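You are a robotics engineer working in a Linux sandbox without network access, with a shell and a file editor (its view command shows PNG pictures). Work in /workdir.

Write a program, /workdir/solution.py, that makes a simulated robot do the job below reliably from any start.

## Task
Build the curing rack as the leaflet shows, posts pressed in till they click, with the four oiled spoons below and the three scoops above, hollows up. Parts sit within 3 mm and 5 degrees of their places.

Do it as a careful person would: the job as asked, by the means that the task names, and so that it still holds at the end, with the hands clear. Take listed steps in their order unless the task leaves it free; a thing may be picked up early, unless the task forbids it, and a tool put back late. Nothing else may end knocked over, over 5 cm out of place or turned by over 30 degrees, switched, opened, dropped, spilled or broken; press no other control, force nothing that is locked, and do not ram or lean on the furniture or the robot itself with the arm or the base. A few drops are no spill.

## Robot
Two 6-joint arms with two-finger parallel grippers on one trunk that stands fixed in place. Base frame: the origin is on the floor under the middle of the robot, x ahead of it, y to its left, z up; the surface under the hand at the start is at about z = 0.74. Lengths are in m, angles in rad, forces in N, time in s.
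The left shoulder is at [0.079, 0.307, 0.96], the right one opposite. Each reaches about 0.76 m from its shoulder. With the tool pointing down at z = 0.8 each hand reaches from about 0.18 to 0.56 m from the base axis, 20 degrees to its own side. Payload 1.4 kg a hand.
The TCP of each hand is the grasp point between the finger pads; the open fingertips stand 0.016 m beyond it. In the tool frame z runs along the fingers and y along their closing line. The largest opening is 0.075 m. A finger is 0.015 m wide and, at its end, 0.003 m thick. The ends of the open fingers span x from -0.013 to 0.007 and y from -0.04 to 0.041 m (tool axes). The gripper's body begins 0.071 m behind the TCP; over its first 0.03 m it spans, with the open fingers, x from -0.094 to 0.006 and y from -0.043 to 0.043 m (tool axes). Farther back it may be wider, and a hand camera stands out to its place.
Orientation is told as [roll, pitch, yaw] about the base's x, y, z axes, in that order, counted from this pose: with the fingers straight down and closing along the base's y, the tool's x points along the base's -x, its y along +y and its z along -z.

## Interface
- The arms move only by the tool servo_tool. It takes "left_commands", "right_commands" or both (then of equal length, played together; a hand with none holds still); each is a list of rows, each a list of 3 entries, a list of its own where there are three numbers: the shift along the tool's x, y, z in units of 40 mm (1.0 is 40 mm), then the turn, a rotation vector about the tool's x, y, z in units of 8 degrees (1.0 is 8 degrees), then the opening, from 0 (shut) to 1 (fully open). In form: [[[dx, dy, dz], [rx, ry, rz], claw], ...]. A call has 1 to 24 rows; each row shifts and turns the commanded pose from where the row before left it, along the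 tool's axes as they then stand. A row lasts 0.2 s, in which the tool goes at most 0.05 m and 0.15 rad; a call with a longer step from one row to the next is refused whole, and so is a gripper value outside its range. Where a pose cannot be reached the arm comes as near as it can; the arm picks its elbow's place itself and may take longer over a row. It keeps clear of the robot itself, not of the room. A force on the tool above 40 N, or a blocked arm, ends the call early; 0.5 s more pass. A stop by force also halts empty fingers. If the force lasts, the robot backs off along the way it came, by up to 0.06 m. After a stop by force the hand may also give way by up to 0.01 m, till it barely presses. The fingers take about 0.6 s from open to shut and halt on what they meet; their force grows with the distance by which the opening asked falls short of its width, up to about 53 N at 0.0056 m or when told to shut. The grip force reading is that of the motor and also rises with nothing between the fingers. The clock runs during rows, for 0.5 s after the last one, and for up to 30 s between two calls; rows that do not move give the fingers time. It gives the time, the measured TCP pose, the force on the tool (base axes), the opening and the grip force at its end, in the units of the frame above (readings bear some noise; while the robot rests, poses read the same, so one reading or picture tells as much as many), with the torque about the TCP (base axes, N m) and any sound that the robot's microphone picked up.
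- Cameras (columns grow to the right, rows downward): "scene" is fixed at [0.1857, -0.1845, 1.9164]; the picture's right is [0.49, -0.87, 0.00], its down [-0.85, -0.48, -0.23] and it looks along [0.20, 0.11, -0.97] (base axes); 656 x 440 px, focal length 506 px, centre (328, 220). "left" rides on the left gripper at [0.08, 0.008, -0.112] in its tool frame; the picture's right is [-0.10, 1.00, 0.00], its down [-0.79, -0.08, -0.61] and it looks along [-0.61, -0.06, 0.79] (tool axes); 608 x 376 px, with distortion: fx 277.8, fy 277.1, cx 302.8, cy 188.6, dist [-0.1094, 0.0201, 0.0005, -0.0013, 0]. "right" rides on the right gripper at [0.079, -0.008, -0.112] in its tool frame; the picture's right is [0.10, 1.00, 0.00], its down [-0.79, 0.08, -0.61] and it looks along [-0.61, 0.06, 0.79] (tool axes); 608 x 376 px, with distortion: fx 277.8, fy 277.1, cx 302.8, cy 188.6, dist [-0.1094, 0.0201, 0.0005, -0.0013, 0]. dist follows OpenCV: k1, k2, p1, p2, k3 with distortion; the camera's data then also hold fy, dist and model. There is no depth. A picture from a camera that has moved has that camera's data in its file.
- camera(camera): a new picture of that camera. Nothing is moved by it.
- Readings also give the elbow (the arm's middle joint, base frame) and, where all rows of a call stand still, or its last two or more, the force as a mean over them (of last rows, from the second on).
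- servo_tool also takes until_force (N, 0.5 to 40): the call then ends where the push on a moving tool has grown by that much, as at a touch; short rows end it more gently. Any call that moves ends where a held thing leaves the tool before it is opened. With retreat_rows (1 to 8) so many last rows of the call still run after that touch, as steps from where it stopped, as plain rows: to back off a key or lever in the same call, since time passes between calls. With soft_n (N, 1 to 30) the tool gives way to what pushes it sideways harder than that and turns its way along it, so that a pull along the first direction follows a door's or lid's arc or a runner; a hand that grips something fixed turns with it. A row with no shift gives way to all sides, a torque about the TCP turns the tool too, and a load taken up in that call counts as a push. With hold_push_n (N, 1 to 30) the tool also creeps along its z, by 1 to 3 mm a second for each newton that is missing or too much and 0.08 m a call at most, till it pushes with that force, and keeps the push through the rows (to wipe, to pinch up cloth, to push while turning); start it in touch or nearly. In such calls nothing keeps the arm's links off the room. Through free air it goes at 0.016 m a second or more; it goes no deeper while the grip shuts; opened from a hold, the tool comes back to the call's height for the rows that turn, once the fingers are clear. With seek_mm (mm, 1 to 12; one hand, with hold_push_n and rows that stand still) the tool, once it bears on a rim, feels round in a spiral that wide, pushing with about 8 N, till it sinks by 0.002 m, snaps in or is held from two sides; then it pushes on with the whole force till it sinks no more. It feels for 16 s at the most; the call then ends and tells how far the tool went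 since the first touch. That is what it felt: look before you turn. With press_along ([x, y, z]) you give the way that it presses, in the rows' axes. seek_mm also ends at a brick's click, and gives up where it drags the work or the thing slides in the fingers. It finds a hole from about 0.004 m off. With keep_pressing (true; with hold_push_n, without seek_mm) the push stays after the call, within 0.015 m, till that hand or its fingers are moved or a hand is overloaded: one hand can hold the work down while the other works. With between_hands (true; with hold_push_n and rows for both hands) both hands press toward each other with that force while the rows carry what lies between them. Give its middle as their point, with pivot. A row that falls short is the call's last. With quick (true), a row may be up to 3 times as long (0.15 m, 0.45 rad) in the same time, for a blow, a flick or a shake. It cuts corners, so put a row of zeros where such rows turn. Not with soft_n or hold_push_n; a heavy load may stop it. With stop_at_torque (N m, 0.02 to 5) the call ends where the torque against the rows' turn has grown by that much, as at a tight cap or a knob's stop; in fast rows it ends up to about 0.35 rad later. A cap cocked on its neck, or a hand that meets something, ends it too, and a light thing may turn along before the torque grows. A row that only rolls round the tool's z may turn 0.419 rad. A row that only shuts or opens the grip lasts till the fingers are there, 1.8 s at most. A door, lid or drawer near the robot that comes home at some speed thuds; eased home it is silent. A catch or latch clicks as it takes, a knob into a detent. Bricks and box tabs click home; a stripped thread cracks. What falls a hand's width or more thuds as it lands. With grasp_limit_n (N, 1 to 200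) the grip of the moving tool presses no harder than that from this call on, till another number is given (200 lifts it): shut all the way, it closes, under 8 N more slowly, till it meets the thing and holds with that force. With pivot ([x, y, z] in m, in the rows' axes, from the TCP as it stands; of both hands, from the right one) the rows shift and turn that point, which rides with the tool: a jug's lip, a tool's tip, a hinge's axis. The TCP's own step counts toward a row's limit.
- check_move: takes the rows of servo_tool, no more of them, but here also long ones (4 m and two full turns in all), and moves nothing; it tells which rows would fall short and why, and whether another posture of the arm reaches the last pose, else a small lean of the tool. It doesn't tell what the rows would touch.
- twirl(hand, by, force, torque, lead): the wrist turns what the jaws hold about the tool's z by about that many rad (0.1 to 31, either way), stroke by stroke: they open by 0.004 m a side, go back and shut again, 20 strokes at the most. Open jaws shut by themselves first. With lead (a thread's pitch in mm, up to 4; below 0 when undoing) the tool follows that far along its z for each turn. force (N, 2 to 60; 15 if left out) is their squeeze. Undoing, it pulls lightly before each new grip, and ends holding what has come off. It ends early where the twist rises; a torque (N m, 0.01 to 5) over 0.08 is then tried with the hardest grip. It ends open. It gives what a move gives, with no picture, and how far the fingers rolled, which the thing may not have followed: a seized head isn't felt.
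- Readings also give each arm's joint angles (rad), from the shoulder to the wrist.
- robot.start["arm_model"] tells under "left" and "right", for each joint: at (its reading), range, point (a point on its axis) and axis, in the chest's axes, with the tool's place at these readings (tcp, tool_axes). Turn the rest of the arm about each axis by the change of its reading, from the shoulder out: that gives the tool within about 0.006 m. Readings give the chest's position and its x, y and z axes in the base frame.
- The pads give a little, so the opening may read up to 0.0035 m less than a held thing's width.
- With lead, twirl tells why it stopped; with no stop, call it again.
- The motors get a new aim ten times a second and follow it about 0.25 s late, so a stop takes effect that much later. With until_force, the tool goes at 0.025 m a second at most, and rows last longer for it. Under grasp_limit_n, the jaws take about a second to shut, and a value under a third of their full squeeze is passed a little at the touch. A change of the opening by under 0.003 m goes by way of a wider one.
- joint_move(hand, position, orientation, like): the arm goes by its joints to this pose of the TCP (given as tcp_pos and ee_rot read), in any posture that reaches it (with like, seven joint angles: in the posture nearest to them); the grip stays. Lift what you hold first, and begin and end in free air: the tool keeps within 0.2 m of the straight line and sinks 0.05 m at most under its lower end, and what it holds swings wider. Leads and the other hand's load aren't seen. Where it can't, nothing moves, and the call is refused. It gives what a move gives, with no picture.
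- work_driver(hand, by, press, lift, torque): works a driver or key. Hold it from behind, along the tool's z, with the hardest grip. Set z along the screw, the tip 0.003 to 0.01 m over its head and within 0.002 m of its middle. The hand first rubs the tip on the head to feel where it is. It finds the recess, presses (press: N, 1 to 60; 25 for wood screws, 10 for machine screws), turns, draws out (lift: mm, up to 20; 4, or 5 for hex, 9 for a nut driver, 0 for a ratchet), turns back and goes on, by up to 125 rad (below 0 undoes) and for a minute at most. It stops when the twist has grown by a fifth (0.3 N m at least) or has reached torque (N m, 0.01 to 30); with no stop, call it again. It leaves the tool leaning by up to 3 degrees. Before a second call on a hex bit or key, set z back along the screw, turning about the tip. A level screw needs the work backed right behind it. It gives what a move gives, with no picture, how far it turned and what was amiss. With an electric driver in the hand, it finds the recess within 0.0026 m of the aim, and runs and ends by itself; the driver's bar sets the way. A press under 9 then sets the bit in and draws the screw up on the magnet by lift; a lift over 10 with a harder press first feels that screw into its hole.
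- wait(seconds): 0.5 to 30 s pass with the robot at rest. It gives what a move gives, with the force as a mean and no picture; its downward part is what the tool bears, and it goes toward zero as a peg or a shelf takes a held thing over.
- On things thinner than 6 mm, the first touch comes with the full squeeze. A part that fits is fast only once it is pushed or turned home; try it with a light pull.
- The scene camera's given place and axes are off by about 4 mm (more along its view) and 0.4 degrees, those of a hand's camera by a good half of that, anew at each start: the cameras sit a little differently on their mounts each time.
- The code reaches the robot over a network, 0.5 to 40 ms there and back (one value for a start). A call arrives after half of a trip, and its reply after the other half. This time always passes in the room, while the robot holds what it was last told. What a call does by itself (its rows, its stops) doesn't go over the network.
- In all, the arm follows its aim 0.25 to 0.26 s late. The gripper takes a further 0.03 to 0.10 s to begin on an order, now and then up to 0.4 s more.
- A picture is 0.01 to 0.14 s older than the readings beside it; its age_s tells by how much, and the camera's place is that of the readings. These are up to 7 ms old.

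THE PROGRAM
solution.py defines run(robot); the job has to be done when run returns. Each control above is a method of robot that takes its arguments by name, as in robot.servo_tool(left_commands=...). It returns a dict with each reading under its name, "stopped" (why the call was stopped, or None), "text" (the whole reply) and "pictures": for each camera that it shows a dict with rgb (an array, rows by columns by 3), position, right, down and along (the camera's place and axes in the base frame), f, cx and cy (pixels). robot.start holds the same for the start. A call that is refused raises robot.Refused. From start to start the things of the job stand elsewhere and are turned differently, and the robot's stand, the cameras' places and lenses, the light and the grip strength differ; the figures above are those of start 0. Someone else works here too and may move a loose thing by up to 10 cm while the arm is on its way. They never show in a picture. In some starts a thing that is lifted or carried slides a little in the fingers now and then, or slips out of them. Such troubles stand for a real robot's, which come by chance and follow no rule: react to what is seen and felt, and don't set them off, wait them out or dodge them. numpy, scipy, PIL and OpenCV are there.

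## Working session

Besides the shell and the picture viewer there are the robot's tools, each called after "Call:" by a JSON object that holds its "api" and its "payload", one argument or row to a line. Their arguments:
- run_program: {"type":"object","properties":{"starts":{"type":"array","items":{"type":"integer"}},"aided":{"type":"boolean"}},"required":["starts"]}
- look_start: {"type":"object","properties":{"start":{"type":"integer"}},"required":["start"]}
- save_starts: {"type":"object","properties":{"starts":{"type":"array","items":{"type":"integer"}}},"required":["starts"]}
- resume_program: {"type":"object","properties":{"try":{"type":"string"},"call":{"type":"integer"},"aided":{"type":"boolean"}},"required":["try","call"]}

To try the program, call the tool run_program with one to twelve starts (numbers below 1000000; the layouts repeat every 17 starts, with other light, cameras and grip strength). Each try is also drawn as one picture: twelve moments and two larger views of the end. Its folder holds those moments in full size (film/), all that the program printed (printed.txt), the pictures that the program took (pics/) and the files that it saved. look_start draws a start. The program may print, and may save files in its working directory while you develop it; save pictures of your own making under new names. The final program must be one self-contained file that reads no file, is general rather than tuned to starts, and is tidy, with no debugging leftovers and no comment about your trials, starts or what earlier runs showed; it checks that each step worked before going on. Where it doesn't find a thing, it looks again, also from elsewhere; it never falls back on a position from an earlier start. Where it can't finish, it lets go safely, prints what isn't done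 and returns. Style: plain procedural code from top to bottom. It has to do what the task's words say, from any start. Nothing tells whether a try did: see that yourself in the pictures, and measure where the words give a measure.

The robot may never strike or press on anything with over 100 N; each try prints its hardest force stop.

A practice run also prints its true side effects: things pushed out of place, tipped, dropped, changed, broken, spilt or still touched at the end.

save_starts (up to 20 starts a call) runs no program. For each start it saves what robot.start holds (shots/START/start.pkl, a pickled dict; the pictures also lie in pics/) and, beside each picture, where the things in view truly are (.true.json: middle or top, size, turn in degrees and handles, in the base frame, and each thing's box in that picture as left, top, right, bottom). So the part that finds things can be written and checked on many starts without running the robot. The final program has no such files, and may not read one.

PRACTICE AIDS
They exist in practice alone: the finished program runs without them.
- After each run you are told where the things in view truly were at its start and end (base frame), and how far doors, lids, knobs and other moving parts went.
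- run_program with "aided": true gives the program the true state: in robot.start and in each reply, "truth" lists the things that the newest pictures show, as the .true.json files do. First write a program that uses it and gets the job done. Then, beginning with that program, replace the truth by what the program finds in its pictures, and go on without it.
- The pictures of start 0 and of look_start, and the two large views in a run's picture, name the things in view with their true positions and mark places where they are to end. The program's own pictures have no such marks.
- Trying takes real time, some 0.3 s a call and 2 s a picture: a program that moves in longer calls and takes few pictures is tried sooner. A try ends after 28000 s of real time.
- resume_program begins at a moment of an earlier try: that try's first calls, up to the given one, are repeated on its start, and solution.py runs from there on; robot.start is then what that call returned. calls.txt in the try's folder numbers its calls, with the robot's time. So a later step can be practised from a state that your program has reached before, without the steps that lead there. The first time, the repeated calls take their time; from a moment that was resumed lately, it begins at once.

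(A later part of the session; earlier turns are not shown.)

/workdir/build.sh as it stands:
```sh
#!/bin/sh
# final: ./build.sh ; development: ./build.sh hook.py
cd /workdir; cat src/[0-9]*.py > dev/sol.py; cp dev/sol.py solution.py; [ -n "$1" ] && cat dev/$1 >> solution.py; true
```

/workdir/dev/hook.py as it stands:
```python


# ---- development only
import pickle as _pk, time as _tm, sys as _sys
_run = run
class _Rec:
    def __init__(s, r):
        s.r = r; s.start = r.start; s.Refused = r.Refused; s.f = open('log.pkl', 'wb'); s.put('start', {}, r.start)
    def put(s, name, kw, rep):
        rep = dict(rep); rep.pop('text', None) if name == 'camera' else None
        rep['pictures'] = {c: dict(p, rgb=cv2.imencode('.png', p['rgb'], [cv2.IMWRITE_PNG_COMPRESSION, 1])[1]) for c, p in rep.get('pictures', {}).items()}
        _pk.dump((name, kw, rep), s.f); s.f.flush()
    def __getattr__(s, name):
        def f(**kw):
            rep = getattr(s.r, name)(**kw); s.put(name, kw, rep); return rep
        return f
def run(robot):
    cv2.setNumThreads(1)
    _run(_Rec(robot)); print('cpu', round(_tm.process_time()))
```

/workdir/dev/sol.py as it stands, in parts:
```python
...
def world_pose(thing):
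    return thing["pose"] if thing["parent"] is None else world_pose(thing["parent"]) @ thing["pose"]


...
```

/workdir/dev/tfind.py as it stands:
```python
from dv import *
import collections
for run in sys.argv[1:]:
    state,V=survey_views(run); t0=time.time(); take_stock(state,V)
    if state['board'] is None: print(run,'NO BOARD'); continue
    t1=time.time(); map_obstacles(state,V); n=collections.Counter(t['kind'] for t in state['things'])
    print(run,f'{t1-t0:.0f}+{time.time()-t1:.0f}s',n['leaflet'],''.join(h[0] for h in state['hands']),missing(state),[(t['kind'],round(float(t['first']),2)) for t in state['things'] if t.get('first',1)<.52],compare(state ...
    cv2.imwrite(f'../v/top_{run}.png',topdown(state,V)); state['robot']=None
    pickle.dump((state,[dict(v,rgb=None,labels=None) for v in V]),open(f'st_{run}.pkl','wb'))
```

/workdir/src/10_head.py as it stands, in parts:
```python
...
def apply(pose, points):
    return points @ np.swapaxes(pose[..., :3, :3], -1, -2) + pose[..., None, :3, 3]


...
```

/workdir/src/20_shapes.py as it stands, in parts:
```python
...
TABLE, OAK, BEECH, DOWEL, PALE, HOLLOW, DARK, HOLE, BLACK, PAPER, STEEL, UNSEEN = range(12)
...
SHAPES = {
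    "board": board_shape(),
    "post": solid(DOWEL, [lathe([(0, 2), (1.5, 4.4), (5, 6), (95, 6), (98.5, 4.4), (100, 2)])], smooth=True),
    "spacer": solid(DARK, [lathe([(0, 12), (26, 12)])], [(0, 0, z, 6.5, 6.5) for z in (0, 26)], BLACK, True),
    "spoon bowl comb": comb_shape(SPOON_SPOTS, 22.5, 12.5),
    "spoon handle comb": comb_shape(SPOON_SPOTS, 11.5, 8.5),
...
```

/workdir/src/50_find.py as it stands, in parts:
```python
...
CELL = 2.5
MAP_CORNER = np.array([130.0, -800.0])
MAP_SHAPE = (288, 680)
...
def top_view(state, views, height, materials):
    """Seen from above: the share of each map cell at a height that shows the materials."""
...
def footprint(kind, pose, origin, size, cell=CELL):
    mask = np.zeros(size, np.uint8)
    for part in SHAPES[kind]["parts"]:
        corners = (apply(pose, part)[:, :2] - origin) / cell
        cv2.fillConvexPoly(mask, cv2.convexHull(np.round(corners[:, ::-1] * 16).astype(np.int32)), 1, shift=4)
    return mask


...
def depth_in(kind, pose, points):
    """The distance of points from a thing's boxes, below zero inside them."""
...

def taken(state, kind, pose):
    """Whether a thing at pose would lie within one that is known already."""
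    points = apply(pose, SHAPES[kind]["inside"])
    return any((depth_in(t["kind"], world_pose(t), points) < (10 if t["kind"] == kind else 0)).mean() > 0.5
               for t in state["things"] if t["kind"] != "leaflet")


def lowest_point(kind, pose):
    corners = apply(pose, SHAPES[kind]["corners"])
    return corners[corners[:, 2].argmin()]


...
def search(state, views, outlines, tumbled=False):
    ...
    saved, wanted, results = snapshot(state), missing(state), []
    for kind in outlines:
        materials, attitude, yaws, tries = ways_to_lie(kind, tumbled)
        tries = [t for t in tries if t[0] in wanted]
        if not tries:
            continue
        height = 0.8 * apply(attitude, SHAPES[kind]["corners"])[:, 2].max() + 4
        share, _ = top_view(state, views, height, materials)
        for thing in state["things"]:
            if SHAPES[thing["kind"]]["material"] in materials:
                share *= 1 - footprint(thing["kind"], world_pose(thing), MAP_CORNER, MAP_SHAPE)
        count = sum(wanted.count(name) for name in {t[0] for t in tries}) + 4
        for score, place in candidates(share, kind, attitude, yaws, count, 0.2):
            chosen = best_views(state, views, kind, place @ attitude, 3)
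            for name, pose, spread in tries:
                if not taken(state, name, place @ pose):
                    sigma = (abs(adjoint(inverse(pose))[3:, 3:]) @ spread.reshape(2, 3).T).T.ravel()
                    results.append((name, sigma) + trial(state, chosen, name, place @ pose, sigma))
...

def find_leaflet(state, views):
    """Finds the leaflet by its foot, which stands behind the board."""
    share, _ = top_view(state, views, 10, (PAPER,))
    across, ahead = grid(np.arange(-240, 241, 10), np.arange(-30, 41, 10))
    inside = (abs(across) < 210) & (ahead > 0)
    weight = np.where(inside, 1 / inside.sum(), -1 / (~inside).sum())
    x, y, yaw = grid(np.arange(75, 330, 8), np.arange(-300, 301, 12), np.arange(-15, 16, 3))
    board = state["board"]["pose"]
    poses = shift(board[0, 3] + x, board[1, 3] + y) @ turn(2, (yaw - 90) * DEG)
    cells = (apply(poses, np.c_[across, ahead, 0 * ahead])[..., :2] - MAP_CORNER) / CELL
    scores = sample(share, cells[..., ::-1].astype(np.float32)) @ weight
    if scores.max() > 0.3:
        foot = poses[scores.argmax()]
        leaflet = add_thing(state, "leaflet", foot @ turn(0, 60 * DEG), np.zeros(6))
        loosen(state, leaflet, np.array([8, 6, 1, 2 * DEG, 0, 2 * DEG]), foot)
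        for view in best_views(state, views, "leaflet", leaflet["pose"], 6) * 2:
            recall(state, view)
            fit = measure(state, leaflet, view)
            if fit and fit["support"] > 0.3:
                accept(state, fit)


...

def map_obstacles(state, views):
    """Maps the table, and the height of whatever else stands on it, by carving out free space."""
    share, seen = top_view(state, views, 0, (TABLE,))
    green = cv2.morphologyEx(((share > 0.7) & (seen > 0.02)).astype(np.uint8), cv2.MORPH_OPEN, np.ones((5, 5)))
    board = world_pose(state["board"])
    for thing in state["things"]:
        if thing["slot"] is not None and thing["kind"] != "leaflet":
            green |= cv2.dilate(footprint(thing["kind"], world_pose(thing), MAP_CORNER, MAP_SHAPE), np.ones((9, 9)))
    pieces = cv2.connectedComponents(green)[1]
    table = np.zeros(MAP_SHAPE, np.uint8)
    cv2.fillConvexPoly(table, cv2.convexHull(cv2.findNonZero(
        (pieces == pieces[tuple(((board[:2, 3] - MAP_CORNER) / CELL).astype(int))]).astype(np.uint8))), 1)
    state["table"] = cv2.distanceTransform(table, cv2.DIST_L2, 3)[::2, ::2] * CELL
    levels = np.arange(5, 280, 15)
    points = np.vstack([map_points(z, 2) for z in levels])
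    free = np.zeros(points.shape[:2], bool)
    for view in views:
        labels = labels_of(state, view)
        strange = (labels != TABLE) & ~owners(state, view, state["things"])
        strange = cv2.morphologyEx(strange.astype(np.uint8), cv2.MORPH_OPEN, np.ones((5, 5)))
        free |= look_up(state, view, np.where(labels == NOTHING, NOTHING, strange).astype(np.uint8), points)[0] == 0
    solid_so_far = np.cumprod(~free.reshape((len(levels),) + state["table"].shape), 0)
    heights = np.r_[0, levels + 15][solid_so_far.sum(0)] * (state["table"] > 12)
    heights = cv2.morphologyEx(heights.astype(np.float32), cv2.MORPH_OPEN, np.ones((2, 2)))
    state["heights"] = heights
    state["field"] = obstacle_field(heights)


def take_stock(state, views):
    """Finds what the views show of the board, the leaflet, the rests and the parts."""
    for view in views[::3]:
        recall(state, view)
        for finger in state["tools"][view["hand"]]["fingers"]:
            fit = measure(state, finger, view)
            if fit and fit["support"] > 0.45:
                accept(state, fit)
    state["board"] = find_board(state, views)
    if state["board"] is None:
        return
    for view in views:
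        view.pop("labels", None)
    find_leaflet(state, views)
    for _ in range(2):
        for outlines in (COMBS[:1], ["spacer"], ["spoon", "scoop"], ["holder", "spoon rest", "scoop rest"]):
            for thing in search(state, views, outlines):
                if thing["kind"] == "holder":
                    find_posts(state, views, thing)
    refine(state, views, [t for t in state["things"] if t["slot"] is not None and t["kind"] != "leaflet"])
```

View /workdir/v/a.png

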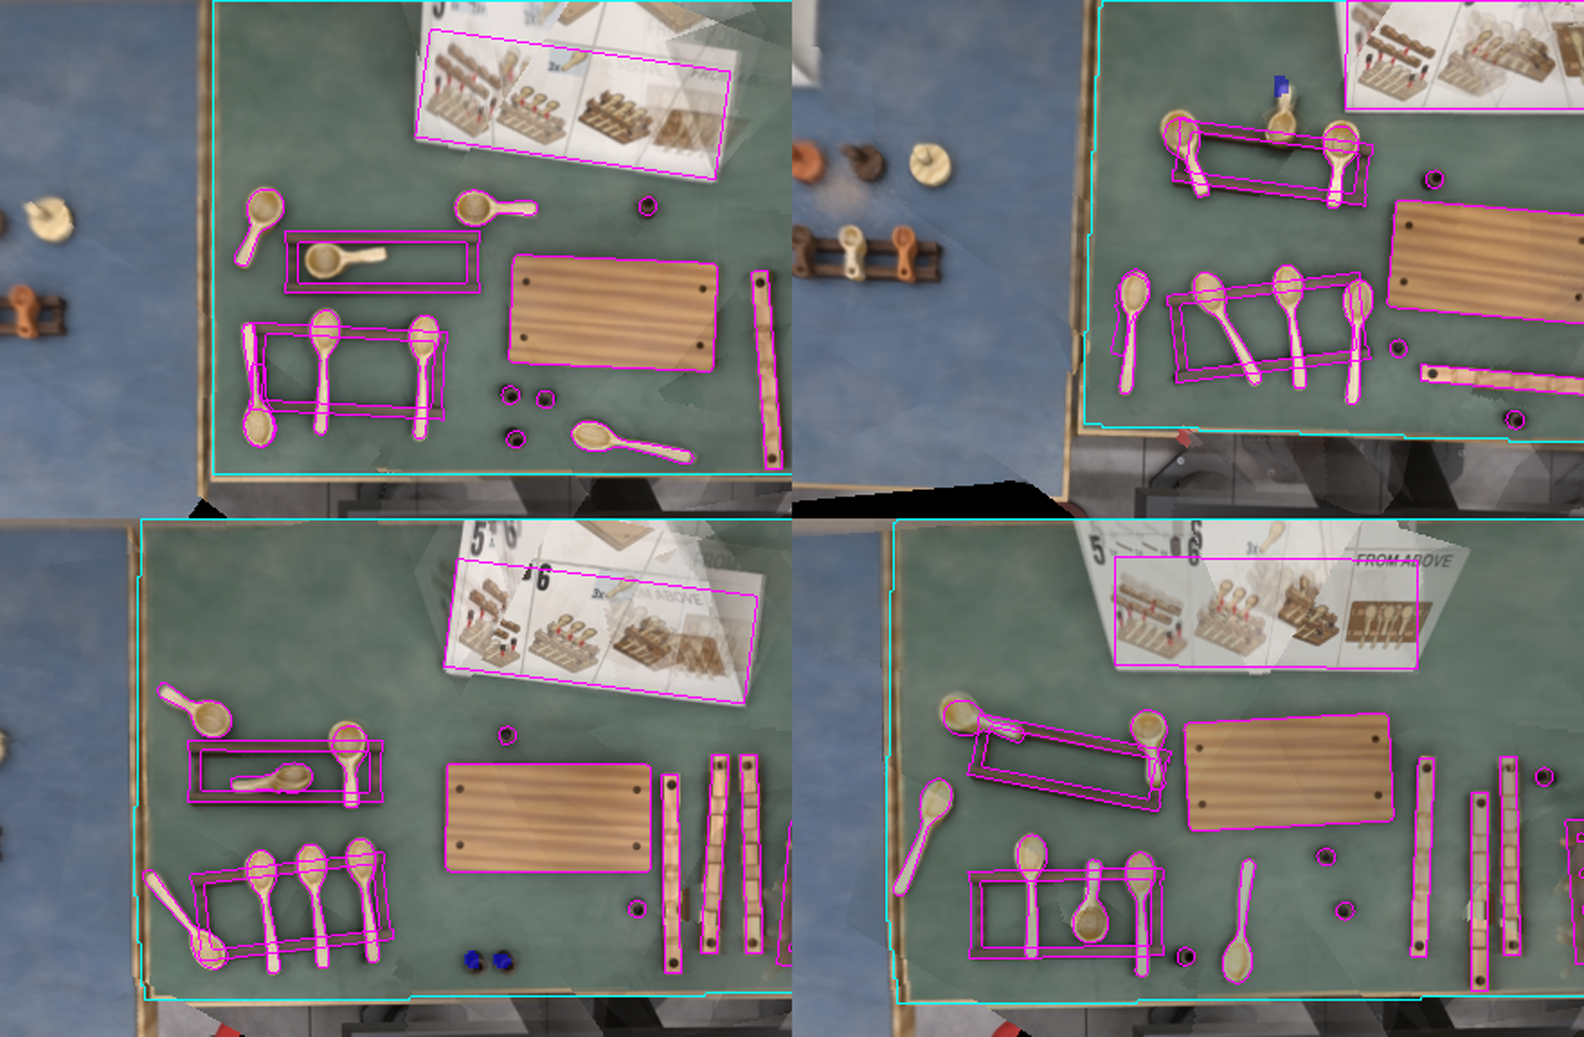

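```bash
cd /workdir; python - <<'E'
p='/workdir/src/50_find.py'; s=open(p).read()
old=s[s.index('def taken('):s.index('def lowest_point(')]
new='''def taken(state, kind, pose):
    """Whether a thing at pose would lie within one that is known already."""
    points = apply(pose, SHAPES[kind]["inside"])
    for thing in state["things"]:
        alike = SHAPES[thing["kind"]]["material"] == SHAPES[kind]["material"]
        if thing["kind"] != "leaflet" and (depth_in(thing["kind"], world_pose(thing), points) < 9 * alike).mean() > 0.5:
            return True
    return False


'''
s=s.replace(old,new)
old=s[s.index('def map_obstacles('):s.index('    levels = np.arange(5, 280, 15)')]
new='''def map_table(state, views):
    """Maps how far each cell lies inside the table's edge."""
    share, seen = top_view(state, views, 0, (TABLE,))
    green = cv2.morphologyEx(((share > 0.7) & (seen > 0.02)).astype(np.uint8), cv2.MORPH_OPEN, np.ones((5, 5)))
    pieces = cv2.connectedComponents(green)[1]
    beside = cv2.dilate(footprint("board", state["board"]["pose"], MAP_CORNER, MAP_SHAPE), np.ones((41, 41)))
    joined = np.isin(pieces, pieces[(beside > 0) & (pieces > 0)]).astype(np.uint8)
    table = cv2.fillConvexPoly(np.zeros(MAP_SHAPE, np.uint8), cv2.convexHull(cv2.findNonZero(joined)), 1)
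    state["table"] = cv2.distanceTransform(table, cv2.DIST_L2, 3)[::2, ::2] * CELL


def map_obstacles(state, views):
    """Maps the height of whatever else stands on the table by carving out the free space."""
'''
s=s.replace(old,new)
s=s.replace('''        for thing in state["things"]:
            if SHAPES[thing["kind"]]["material"] in materials:''','''        share *= np.kron(state["table"] > 0, np.ones((2, 2), bool))
        for thing in state["things"]:
            if SHAPES[thing["kind"]]["material"] in materials:''')
s=s.replace('''    find_leaflet(state, views)
    for _ in''','''    map_table(state, views)
    find_leaflet(state, views)
    for _ in''')
s=s.replace('''["spacer"], ["spoon", "scoop"], ["holder", "spoon rest", "scoop rest"])''','''["spoon", "scoop"], ["holder", "spoon rest", "scoop rest"], ["spacer"])''')
open(p,'w').write(s)
E
./build.sh; cd dev; (python tfind.py 007_start4{3,4,5,6} 006_start3{4,5,6,7} > o1.txt 2>&1 &) ; python tfind.py 007_start{47,48,49,50} 006_start{38,39,40,41,42};  cat o1.txt
```

```text
007_start47 45+7s 1 rlll [] [('scoop', 0.46)] rms 0.6 gauge [ 5.81 -2.06] -0.20 
007_start48 44+6s 1 rrll [] [('scoop', 0.46)] rms 0.6 gauge [ 1.76 -2.54] -0.02 
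007_start49 44+6s 1 rllll ['spacer'] [('scoop', 0.46)] rms 0.9 gauge [ 4.66 -1.18] -0.69 MISSING spacer
007_start50 46+6s 1 lrrrrlr [] [('scoop', 0.48)] rms 0.7 gauge [3.49 8.02] 0.98 
006_start38 47+6s 1 lllrrr [] [] rms 0.7 gauge [3.76 6.12] 0.50 
006_start39 48+6s 1 rllll [] [('scoop', 0.49)] rms 0.7 gauge [ 7.44 -0.58] -0.28 
006_start40 44+6s 1 lrll [] [('scoop', 0.42)] rms 0.7 gauge [1.19 3.81] 0.38 
006_start41 45+6s 1 rllll [] [('scoop', 0.51), ('scoop', 0.5), ('spoon', 0.45)] rms 2.1 gauge [ 7.41 -3.76] -1.11 spoon[-2.  -4.5  6.3] dyaw 3.8 tilt 4/0
006_start42 46+6s 1 llrl [] [('scoop', 0.51), ('scoop', 0.46), ('scoop', 0.45)] rms 0.5 gauge [ 5.5  -6.62] -0.19 
007_start43 47+6s 1 rlrll [] [('scoop', 0.49)] rms 0.5 gauge [-1.97  9.92] 1.88 
007_start44 47+6s 1 rlll [] [] rms 0.7 gauge [0.37 3.44] 0.97 
007_start45 44+6s 1 llrl [] [('scoop bowl comb', 0.5), ('scoop', 0.5)] rms 0.8 gauge [12.53 -5.18] -0.45 
007_start46 48+6s 1 rrlll [] [] rms 0.6 gauge [-7.72  5.01] 1.17 
006_start34 51+6s 1 llrrr [] [] rms 0.7 gauge [-1.04 13.48] 2.09 
006_start35 46+5s 1 rlrll [] [] rms 0.7 gauge [-5.61  0.25] -0.37 
006_start36 45+6s 1 lrrll [] [('scoop', 0.45)] rms 0.7 gauge [ 2.15 10.12] 1.25 spoon[-0.6  0.5  0.3] dyaw 0.6 tilt 5/0
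006_start37 45+6s 1 rllrrl [] [] rms 0.5 gauge [3.72 1.71] 0.03 
```

```bash
cd /workdir && ls -la src dev && cat build.sh && wc -l src/* && cat src/10_head.py src/20_shapes.py
```

```text
dev:
total 566876
drwxr-xr-x 3 agent agent      4096 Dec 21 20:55 .
drwxr-xr-x 9 agent agent      4096 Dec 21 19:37 ..
-rw-r--r-- 1 agent agent     80972 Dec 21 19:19 D_005_start1.pkl
-rw-r--r-- 1 agent agent     80972 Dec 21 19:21 D_005_start10.pkl
-rw-r--r-- 1 agent agent     80972 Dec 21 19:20 D_005_start18.pkl
-rw-r--r-- 1 agent agent     80972 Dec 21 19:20 D_005_start3.pkl
drwxr-xr-x 2 agent agent      4096 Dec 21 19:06 __pycache__
-rw-r--r-- 1 agent agent      3472 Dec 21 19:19 armfit.py
-rw-r--r-- 1 agent agent      5457 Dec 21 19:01 bf.pkl
-rw-r--r-- 1 agent agent      4119 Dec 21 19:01 bfit.py
-rw-r--r-- 1 agent agent      2712 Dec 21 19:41 cst.py
-rw-r--r-- 1 agent agent       917 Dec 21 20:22 dbg.py
-rw-r--r-- 1 agent agent      5024 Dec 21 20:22 dv.py
-rw-r--r-- 1 agent agent      2436 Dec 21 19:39 ffit.py
-rw-r--r-- 1 agent agent   2759580 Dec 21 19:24 g_005_start1.pkl
-rw-r--r-- 1 agent agent   2753595 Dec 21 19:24 g_005_start10.pkl
-rw-r--r-- 1 agent agent   2761740 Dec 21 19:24 g_005_start18.pkl
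-rw-r--r-- 1 agent agent   2756700 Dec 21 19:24 g_005_start3.pkl
-rw-r--r-- 1 agent agent      2027 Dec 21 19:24 gauge.py
-rw-r--r-- 1 agent agent       652 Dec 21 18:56 geo.py
-rw-r--r-- 1 agent agent       801 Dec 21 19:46 hook.py
-rw-r--r-- 1 agent agent      1779 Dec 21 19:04 kin.py
-rw-r--r-- 1 agent agent      2180 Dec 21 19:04 lib0.py
-rw-r--r-- 1 agent agent       686 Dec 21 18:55 mont.py
-rw-r--r-- 1 agent agent       301 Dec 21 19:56 o.txt
-rw-r--r-- 1 agent agent       634 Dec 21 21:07 o1.txt
-rw-r--r-- 1 agent agent 239136739 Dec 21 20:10 obs_small.pkl
-rw-r--r-- 1 agent agent      1756 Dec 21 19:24 ortho.py
-rw-r--r-- 1 agent agent  68657681 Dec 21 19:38 p_005_start1.pkl
-rw-r--r-- 1 agent agent  68657779 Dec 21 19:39 p_005_start10.pkl
-rw-r--r-- 1 agent agent  68657679 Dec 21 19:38 p_005_start18.pkl
-rw-r--r-- 1 agent agent  68657562 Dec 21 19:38 p_005_start3.pkl
-rw-r--r-- 1 agent agent      1573 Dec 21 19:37 prep.py
-rw-r--r-- 1 agent agent    390976 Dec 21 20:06 prof
-rw-r--r-- 1 agent agent      3502 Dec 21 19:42 sfit.py
-rw-r--r-- 1 agent agent      5246 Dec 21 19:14 sfm.py
-rw-r--r-- 1 agent agent   2759580 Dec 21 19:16 sfm_005_start1.pkl
-rw-r--r-- 1 agent agent   2753595 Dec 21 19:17 sfm_005_start10.pkl
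-rw-r--r-- 1 agent agent   2761740 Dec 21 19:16 sfm_005_start18.pkl
-rw-r--r-- 1 agent agent   2756700 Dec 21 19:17 sfm_005_start3.pkl
-rw-r--r-- 1 agent agent     73749 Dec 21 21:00 sol.py
-rw-r--r-- 1 agent agent      1282 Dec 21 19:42 spfit.py
-rw-r--r-- 1 agent agent   2564817 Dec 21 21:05 st_006_start34.pkl
-rw-r--r-- 1 agent agent   2564818 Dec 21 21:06 st_006_start35.pkl
-rw-r--r-- 1 agent agent   2564818 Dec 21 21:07 st_006_start36.pkl
-rw-r--r-- 1 agent agent   2564823 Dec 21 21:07 st_006_start37.pkl
-rw-r--r-- 1 agent agent   2564818 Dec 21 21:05 st_006_start38.pkl
-rw-r--r-- 1 agent agent   2564817 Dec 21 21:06 st_006_start39.pkl
-rw-r--r-- 1 agent agent   2564812 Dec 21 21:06 st_006_start40.pkl
-rw-r--r-- 1 agent agent   2564818 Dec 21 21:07 st_006_start41.pkl
-rw-r--r-- 1 agent agent   2564812 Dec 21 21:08 st_006_start42.pkl
-rw-r--r-- 1 agent agent   2564817 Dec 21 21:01 st_007_start43.pkl
-rw-r--r-- 1 agent agent   2564812 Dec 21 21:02 st_007_start44.pkl
-rw-r--r-- 1 agent agent   2564812 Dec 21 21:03 st_007_start45.pkl
-rw-r--r-- 1 agent agent   2564818 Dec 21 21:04 st_007_start46.pkl
-rw-r--r-- 1 agent agent   2564812 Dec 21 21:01 st_007_start47.pkl
-rw-r--r-- 1 agent agent   2564813 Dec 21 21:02 st_007_start48.pkl
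-rw-r--r-- 1 agent agent   2546454 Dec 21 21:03 st_007_start49.pkl
-rw-r--r-- 1 agent agent   2564827 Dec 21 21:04 st_007_start50.pkl
-rw-r--r-- 1 agent agent      1045 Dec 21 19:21 t1.py
-rw-r--r-- 1 agent agent      1082 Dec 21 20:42 t10.py
-rw-r--r-- 1 agent agent      1024 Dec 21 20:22 t11.py
-rw-r--r-- 1 agent agent       465 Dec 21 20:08 t12.py
-rw-r--r-- 1 agent agent      1109 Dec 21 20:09 t13.py
-rw-r--r-- 1 agent agent       412 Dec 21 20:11 t14.py
-rw-r--r-- 1 agent agent      1114 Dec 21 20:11 t15.py
-rw-r--r-- 1 agent agent      1202 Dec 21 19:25 t2.py
-rw-r--r-- 1 agent agent       946 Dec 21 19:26 t3.py
-rw-r--r-- 1 agent agent      1042 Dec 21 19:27 t4.py
-rw-r--r-- 1 agent agent      1475 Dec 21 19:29 t5.py
-rw-r--r-- 1 agent agent      1409 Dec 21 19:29 t6.py
-rw-r--r-- 1 agent agent       902 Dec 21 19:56 t7.py
-rw-r--r-- 1 agent agent      1203 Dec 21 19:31 t8.py
-rw-r--r-- 1 agent agent      1006 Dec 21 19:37 t9.py
-rw-r--r-- 1 agent agent       712 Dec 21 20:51 tfind.py

src:
total 92
drwxr-xr-x 2 agent agent  4096 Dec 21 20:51 .
drwxr-xr-x 9 agent agent  4096 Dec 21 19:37 ..
-rw-r--r-- 1 agent agent  5499 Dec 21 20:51 10_head.py
-rw-r--r-- 1 agent agent  7095 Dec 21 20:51 20_shapes.py
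-rw-r--r-- 1 agent agent  6819 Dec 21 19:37 30_estimate.py
-rw-r--r-- 1 agent agent 14037 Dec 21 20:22 40_fit.py
-rw-r--r-- 1 agent agent 19044 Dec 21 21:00 50_find.py
-rw-r--r-- 1 agent agent 15549 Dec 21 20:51 55_plan.py
-rw-r--r-- 1 agent agent  3000 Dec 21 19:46 60_move.py
-rw-r--r-- 1 agent agent  2706 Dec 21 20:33 90_run.py
#!/bin/sh
# final: ./build.sh ; development: ./build.sh hook.py
cd /workdir; cat src/[0-9]*.py > dev/sol.py; cp dev/sol.py solution.py; [ -n "$1" ] && cat dev/$1 >> solution.py; true
  143 src/10_head.py
  136 src/20_shapes.py
  159 src/30_estimate.py
  264 src/40_fit.py
  386 src/50_find.py
  289 src/55_plan.py
   70 src/60_move.py
   47 src/90_run.py
 1494 total
"""Builds the curing rack: posts, spoon combs, spoons, spacers, scoop combs, scoops.

Lengths are in mm and the table top is z = 0. The outlines of the known parts are fitted to
the pictures of the hand cameras. One Gaussian estimate holds the poses of all things together
with the errors of both arms, so every picture also calibrates the arm that took it. Each part
is carried to its place with a grasp that is planned against this estimate; where no single
grasp will do, the part is put down on the way and gripped anew, also by the other hand.
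"""
import cv2
import numpy as np
from scipy.ndimage import distance_transform_edt
from scipy.optimize import linear_sum_assignment
from scipy.spatial import ConvexHull
from scipy.spatial.transform import Rotation

DEG = np.pi / 180
TABLE_HEIGHT = 740.0
SIDE = {"left": 1, "right": -1}
OTHER = {"left": "right", "right": "left"}


# ---------------------------------------------------------------- poses

def turn(axis, angle):
    """Poses (one for each angle) turned about the x, y or z axis."""
    angle = np.asarray(angle, float)
    result = np.tile(np.eye(4), angle.shape + (1, 1))
    i, j = (axis + 1) % 3, (axis + 2) % 3
    result[..., i, i] = result[..., j, j] = np.cos(angle)
    result[..., j, i] = np.sin(angle)
    result[..., i, j] = -np.sin(angle)
    return result


def shift(x=0.0, y=0.0, z=0.0):
    offset = np.stack(np.broadcast_arrays(x, y, z), -1)
    result = np.tile(np.eye(4), offset.shape[:-1] + (1, 1))
    result[..., :3, 3] = offset
    return result


def inverse(pose):
    result = pose.copy()
    result[..., :3, :3] = np.swapaxes(pose[..., :3, :3], -1, -2)
    result[..., :3, 3:] = -result[..., :3, :3] @ pose[..., :3, 3:]
    return result


def apply(pose, points):
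    return points @ np.swapaxes(pose[..., :3, :3], -1, -2) + pose[..., None, :3, 3]


def motion(twist):
    """The pose for a shift and a rotation vector."""
    result = shift(*twist[:3])
    result[:3, :3] = cv2.Rodrigues(np.array(twist[3:], float))[0]
    return result


def twist_of(pose):
    return np.r_[pose[:3, 3], Rotation.from_matrix(pose[:3, :3]).as_rotvec()]


def adjoint(pose):
    """Expresses small motions of the frame at pose in the frame that pose is given in."""
    result = np.zeros((6, 6))
    result[:3, :3] = result[3:, 3:] = pose[:3, :3]
    x, y, z = pose[:3, 3]
    result[:3, 3:] = np.array([[0, -z, y], [z, 0, -x], [-y, x, 0]]) @ pose[:3, :3]
    return result


def length(vectors):
    return np.sqrt(np.einsum("...i,...i", vectors, vectors))


def unit(vectors):
    return vectors / (length(vectors)[..., None] + 1e-12)


def grid(*axes):
    """All combinations of the values, as one array for each axis."""
    return [a.ravel() for a in np.meshgrid(*axes, indexing="ij")]


def aim(x, y, z, yaw=0.0, tilt=0.0):
    """A tool pose: fingers down, leant forward by tilt and then turned by yaw (degrees)."""
    return shift(x, y, z) @ turn(2, yaw * DEG) @ turn(1, np.pi - tilt * DEG)


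# ---------------------------------------------------------------- the arms

JOINT_AXES = (2, 1, 1, 1, 0, 2)
LINKS = shift(*np.array([[20, 0, 0], [0, 0, 264], [-60, 0, 245], [0, 0, 74], [0, 0, 0],
                         [44, 0, 166.3]]).T)
JOINT_LOW = np.array([-2.583, -1.535, 0.45, -1.535, -1.535, -2.059])
JOINT_HIGH = np.array([2.583, 2.059, 3.054, 1.535, 1.535, 2.059])
LINK_WEIGHTS = 9.81 * np.array([0.15, 1.47, 0.98, 0.46, 0.35, 0.75])
LINK_CENTRES = np.array([[0, 0, 0], [0, 0, 130], [-50, 0, 120], [0, 0, 50], [0, 0, 20], [0, 0, 60]])
SAG = np.array([0, 0.04, 0.04, 0.33, 0.5, 0]) * DEG / 1000
BACKLASH = np.array([0, 0.04, 0, 0.1, 0.07, 0]) * DEG


def joint_frames(base, angles):
    """The frames of the six joints and then of the tool."""
    frames = []
    for i, axis in enumerate(JOINT_AXES):
        frames.append(base @ turn(axis, angles[..., i]))
        base = frames[-1] @ LINKS[i]
    return frames + [base]


def joint_angles(base, tool):
    """The joint angles for tool poses, and how far (rad) they keep inside their ranges."""
    wrist = inverse(base) @ tool @ inverse(LINKS[5])
    swing = np.arctan2(wrist[..., 1, 3], wrist[..., 0, 3])
    wrist = turn(2, -swing) @ wrist
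    lean = -np.arcsin(np.clip(wrist[..., 1, 2], -1, 1))
    pitch = np.arctan2(wrist[..., 0, 2], wrist[..., 2, 2]) % (2 * np.pi)
    rest = turn(0, -lean) @ turn(1, -pitch) @ wrist
    roll = np.arctan2(rest[..., 1, 0], rest[..., 0, 0])
    out = wrist[..., 0, 3] - 20 - 74 * np.sin(pitch)
    up = wrist[..., 2, 3] - 74 * np.cos(pitch)
    upper, fore, crook = 264, np.hypot(60, 245), np.arctan2(60, 245)
    cosine = (out ** 2 + up ** 2 - upper ** 2 - fore ** 2) / (2 * upper * fore)
    bend = np.arccos(np.clip(cosine, -1, 1))
    lift = np.arctan2(out, up) - np.arctan2(fore * np.sin(bend), upper + fore * np.cos(bend))
    angles = np.stack([swing, lift, bend + crook, pitch - lift - bend - crook, lean, roll], -1)
    slack = np.minimum(angles - JOINT_LOW, JOINT_HIGH - angles).min(-1)
    return angles, slack - np.maximum(cosine - 1, 0)


def droop(angles):
    """How far gravity bends each joint beyond its reading."""
    frames = joint_frames(np.eye(4), angles)
    centres = np.array([apply(f, c[None])[0] for f, c in zip(frames, LINK_CENTRES)])
    torques = np.zeros(6)
    for i, axis in enumerate(JOINT_AXES):
        x, y, _ = LINK_WEIGHTS[i:] @ (centres[i:] - frames[i][:3, 3])
        torques[i] = frames[i][:3, axis] @ [-y, x, 0]
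    return SAG * torques + BACKLASH * np.tanh(torques / 50)


# ---------------------------------------------------------------- shapes

TABLE, OAK, BEECH, DOWEL, PALE, HOLLOW, DARK, HOLE, BLACK, PAPER, STEEL, UNSEEN = range(12)


def block(low, high):
    return np.stack(grid(*zip(low, high)), -1).astype(float)


def oval(x, y, z, a, b, count=20):
    angle = np.arange(count) * 2 * np.pi / count
    return np.stack([x + a * np.cos(angle), y + b * np.sin(angle), np.full(count, z)], -1)


def lathe(profile):
    return np.vstack([oval(0, 0, z, r, r, 16) for z, r in profile])


def solid(material, parts, holes=(), lining=HOLE, smooth=False, boxes=None, seams=()):
    """A shape made of convex parts; holes are (x, y, z, a, b) ovals on its level faces."""
    planes, starts, edges = [], [], []
    for corners in parts:
        hull = ConvexHull(corners)
        starts.append(sum(map(len, planes)))
        planes.append(np.unique(hull.equations.round(5), axis=0))
        face, k = np.nonzero(hull.neighbors > np.arange(len(hull.neighbors))[:, None])
        a = corners[hull.simplices[face, (k + 1) % 3]]
        b = corners[hull.simplices[face, (k + 2) % 3]]
        n, m = hull.equations[face, :3], hull.equations[hull.neighbors[face, k], :3]
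        seam = np.isin(a[:, 0], seams) & (a[:, 0] == b[:, 0])
        bend = (n * m).sum(1)
        edges.append(np.c_[a, b, n, m, bend < 0.8][(bend < 0.99999) & ~seam])
    middle = np.vstack(parts)[:, 2].mean()
    for hole in holes:
        rim = oval(*hole, 32)
        normal = np.tile([0, 0, np.sign(hole[2] - middle)], (len(rim), 1))
        edges.append(np.c_[rim, np.roll(rim, 1, 0), normal, normal, np.ones(len(rim))])
    edges = np.vstack(edges)
    along = edges[:, 3:6] - edges[:, :3]
    count = np.ceil(length(along) / 2).astype(int)
    index = np.repeat(np.arange(len(edges)), count)
    share = np.concatenate([(np.arange(n) + 0.5) / n for n in count])
    corners = np.vstack(parts)
    boxes = np.array(boxes or [(p.min(0), p.max(0)) for p in parts], float)
    planes, starts = np.vstack(planes).astype(np.float32), np.array(starts)
    scatter = np.random.default_rng(0).uniform(corners.min(0), corners.max(0), (800, 3))
    inside = np.maximum.reduceat(scatter @ planes[:, :3].T + planes[:, 3], starts, 1).min(1) < -0.4
    return dict(material=material, lining=lining, smooth=smooth, holes=holes, corners=corners,
                planes=planes, starts=starts, low=corners.min(0), high=corners.max(0),
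                parts=parts, boxes=boxes, inside=scatter[inside][:100],
                points=edges[index, :3] + share[:, None] * along[index],
                tangents=unit(along)[index], spans=(length(along) / count)[index],
                normals=edges[index, 6:12].reshape(-1, 2, 3), sharp=edges[index, 12] > 0)


def board_shape():
    rim = np.vstack([oval(x, y, z, 8, 8, 16) for x in (-134, 134) for y in (-67, 67) for z in (0, 18)])
    return solid(OAK, [rim], [(u, v, 18, 5.4, 5.4) for u, v in POST_SPOTS])


def comb_shape(notches, top, bottom):
    feet = [-137.5] + [u + s * bottom for u in notches for s in (-1, 1)] + [137.5]
    crowns = [-137.5] + [u + s * top for u in notches for s in (-1, 1)] + [137.5]
    teeth = [np.array([(x, y, z) for z, ends in ((14, feet), (22, crowns))
                       for x in ends[i:i + 2] for y in (-11, 11)], float)
             for i in range(0, len(feet), 2)]
    holes = [(u, 0, z, 6.7, 6.7) for u in (-122, 122) for z in (0, 22)]
    return solid(BEECH, [block((-137.5, -11, 0), (137.5, 11, 14))] + teeth, holes,
                 boxes=[((-137.5, -11, 0), (137.5, 11, 22))])


def carved_shape(sections, bowl, hollow, squareness):
    """Handle sections are (x, y, half width, bottom, top), bowl slices (x, y, z, a, b)."""
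    circle = oval(0, 0, 0, 1, 1, 16)[:, :2].round(6)
    across, up = (np.sign(circle) * abs(circle) ** squareness).T
    rings = [np.c_[np.full(16, x), y + w * across, (high + low + (high - low) * up) / 2]
             for x, y, w, low, high in sections]
    parts = [np.vstack(rings[:4])] + [np.vstack(pair) for pair in zip(rings[3:], rings[4:])]
    parts.append(np.vstack([oval(*level, 24) for level in bowl]))
    return solid(PALE, parts, [hollow], HOLLOW, True, seams=[s[0] for s in sections[3:]])


def rest_shape(gauge):
    rails = [block((-135, y - 7, 0), (135, y + 7, 13.5)) for y in (-gauge / 2, gauge / 2)]
    ties = [block((x - 7, 7 - gauge / 2, 0), (x + 7, gauge / 2 - 7, 5)) for x in (-125, 125)]
    return solid(DARK, rails + ties)


def finger_shape(levels, side):
    """Levels are (z, front x, back x, inner y, outer y) in the tool's axes, for the shut hand."""
    slices = [block((front, inner, z), (back, outer, z)) * [1, side, 1]
              for z, front, back, inner, outer in levels]
    return solid(STEEL, [np.vstack(pair) for pair in zip(slices, slices[1:])])


POST_SPOTS = [(-122, 39), (122, 39), (-122, -39), (122, -39)]
SPOON_SPOTS = (-75, -25, 25, 75)
SCOOP_SPOTS = (-66, 0, 66)
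BOARD_TOP = 18
POST_LENGTH = 100
POST_SEAT = 4
POST_TRAVEL = 3
HOLDER_FLOOR = 5
FINGER = [(15.4, -4.2, 5.9, 0.1, 2.4), (11.3, -7.4, 6.9, 0, 3), (3.3, -14.8, 6.9, 0, 4.5),
          (-8.7, -25.1, 6.9, 0.45, 6.4), (-22.7, -35.3, 6.9, 1.1, 11.2), (-35.7, -46.1, 6.9, 1.7, 16.9),
          (-48.7, -76, 6.9, 3, 22.3), (-60, -92, 6.9, 3.5, 27)]
SPOON = ([(-86, 0.1, 3, 3.3, 9.1), (-84, 0.1, 6.4, 1.5, 10.4), (-78, -0.1, 8.9, 0.4, 10.2),
          (-50, -1.1, 7.7, 0.4, 10), (-15, -0.7, 6, 1, 9.4), (15, 0.5, 4.3, 1, 11.3),
          (24, 0.8, 7.2, 0.4, 11.9), (36, 1, 14.9, 1.5, 11.9)],
         [(57, 0, 0, 17, 9.9), (56.8, 0, 4, 22.8, 14.7), (57.1, 0.1, 8, 26.5, 18.6), (56.9, 0.3, 12, 28.8, 20.5)],
         (56.5, 0.45, 12, 24.7, 16.6), 0.56)
SCOOP = ([(-56.8, -0.2, 5.6, 2.3, 11.7), (-55, -0.4, 7.6, 0.4, 12.1), (-50, -0.6, 9.5, 0.1, 12),
          (-35, -0.8, 9.2, 0.1, 12.2), (-22, -0.7, 7.9, 0.1, 14.2), (-10, -0.4, 6.7, 0.1, 18.1),
          (-1, -0.2, 8.4, 0.1, 19.8), (10, 0.1, 17.2, 1, 19.9)],
         [(30, 0, 0, 14, 12.5), (29.6, 0, 6, 20.8, 17), (29.9, 0, 13, 24.8, 21.8), (29.9, 0.2, 20, 27.1, 24.7)],
         (29.7, 0.1, 20, 22.7, 20.1), 0.46)
SHAPES = {
    "board": board_shape(),
    "post": solid(DOWEL, [lathe([(0, 2), (1.5, 4.4), (5, 6), (95, 6), (98.5, 4.4), (100, 2)])], smooth=True),
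    "spacer": solid(DARK, [lathe([(0, 12), (26, 12)])], [(0, 0, z, 6.5, 6.5) for z in (0, 26)], BLACK, True),
    "spoon bowl comb": comb_shape(SPOON_SPOTS, 22.5, 12.5),
    "spoon handle comb": comb_shape(SPOON_SPOTS, 11.5, 8.5),
    "scoop bowl comb": comb_shape(SCOOP_SPOTS, 22.5, 12.5),
    "scoop handle comb": comb_shape(SCOOP_SPOTS, 13.7, 10.7),
    "spoon": carved_shape(*SPOON),
    "scoop": carved_shape(*SCOOP),
    "spoon rest": rest_shape(107),
    "scoop rest": rest_shape(71),
    "holder": solid(DARK, [block((-100, -20, 0), (100, 20, 18))]),
    "leaflet": solid(PAPER, [block((-210, 0, -1), (210, 300, 0))], boxes=[((-215, -5, -150), (215, 305, 2))]),
    "finger+": finger_shape(FINGER, 1),
    "finger-": finger_shape(FINGER, -1),
    "palm": solid(UNSEEN, [block((-95, -70, -100), (9, 70, -57))], boxes=[((-95, -50, -260), (105, 50, -57))]),
}
```

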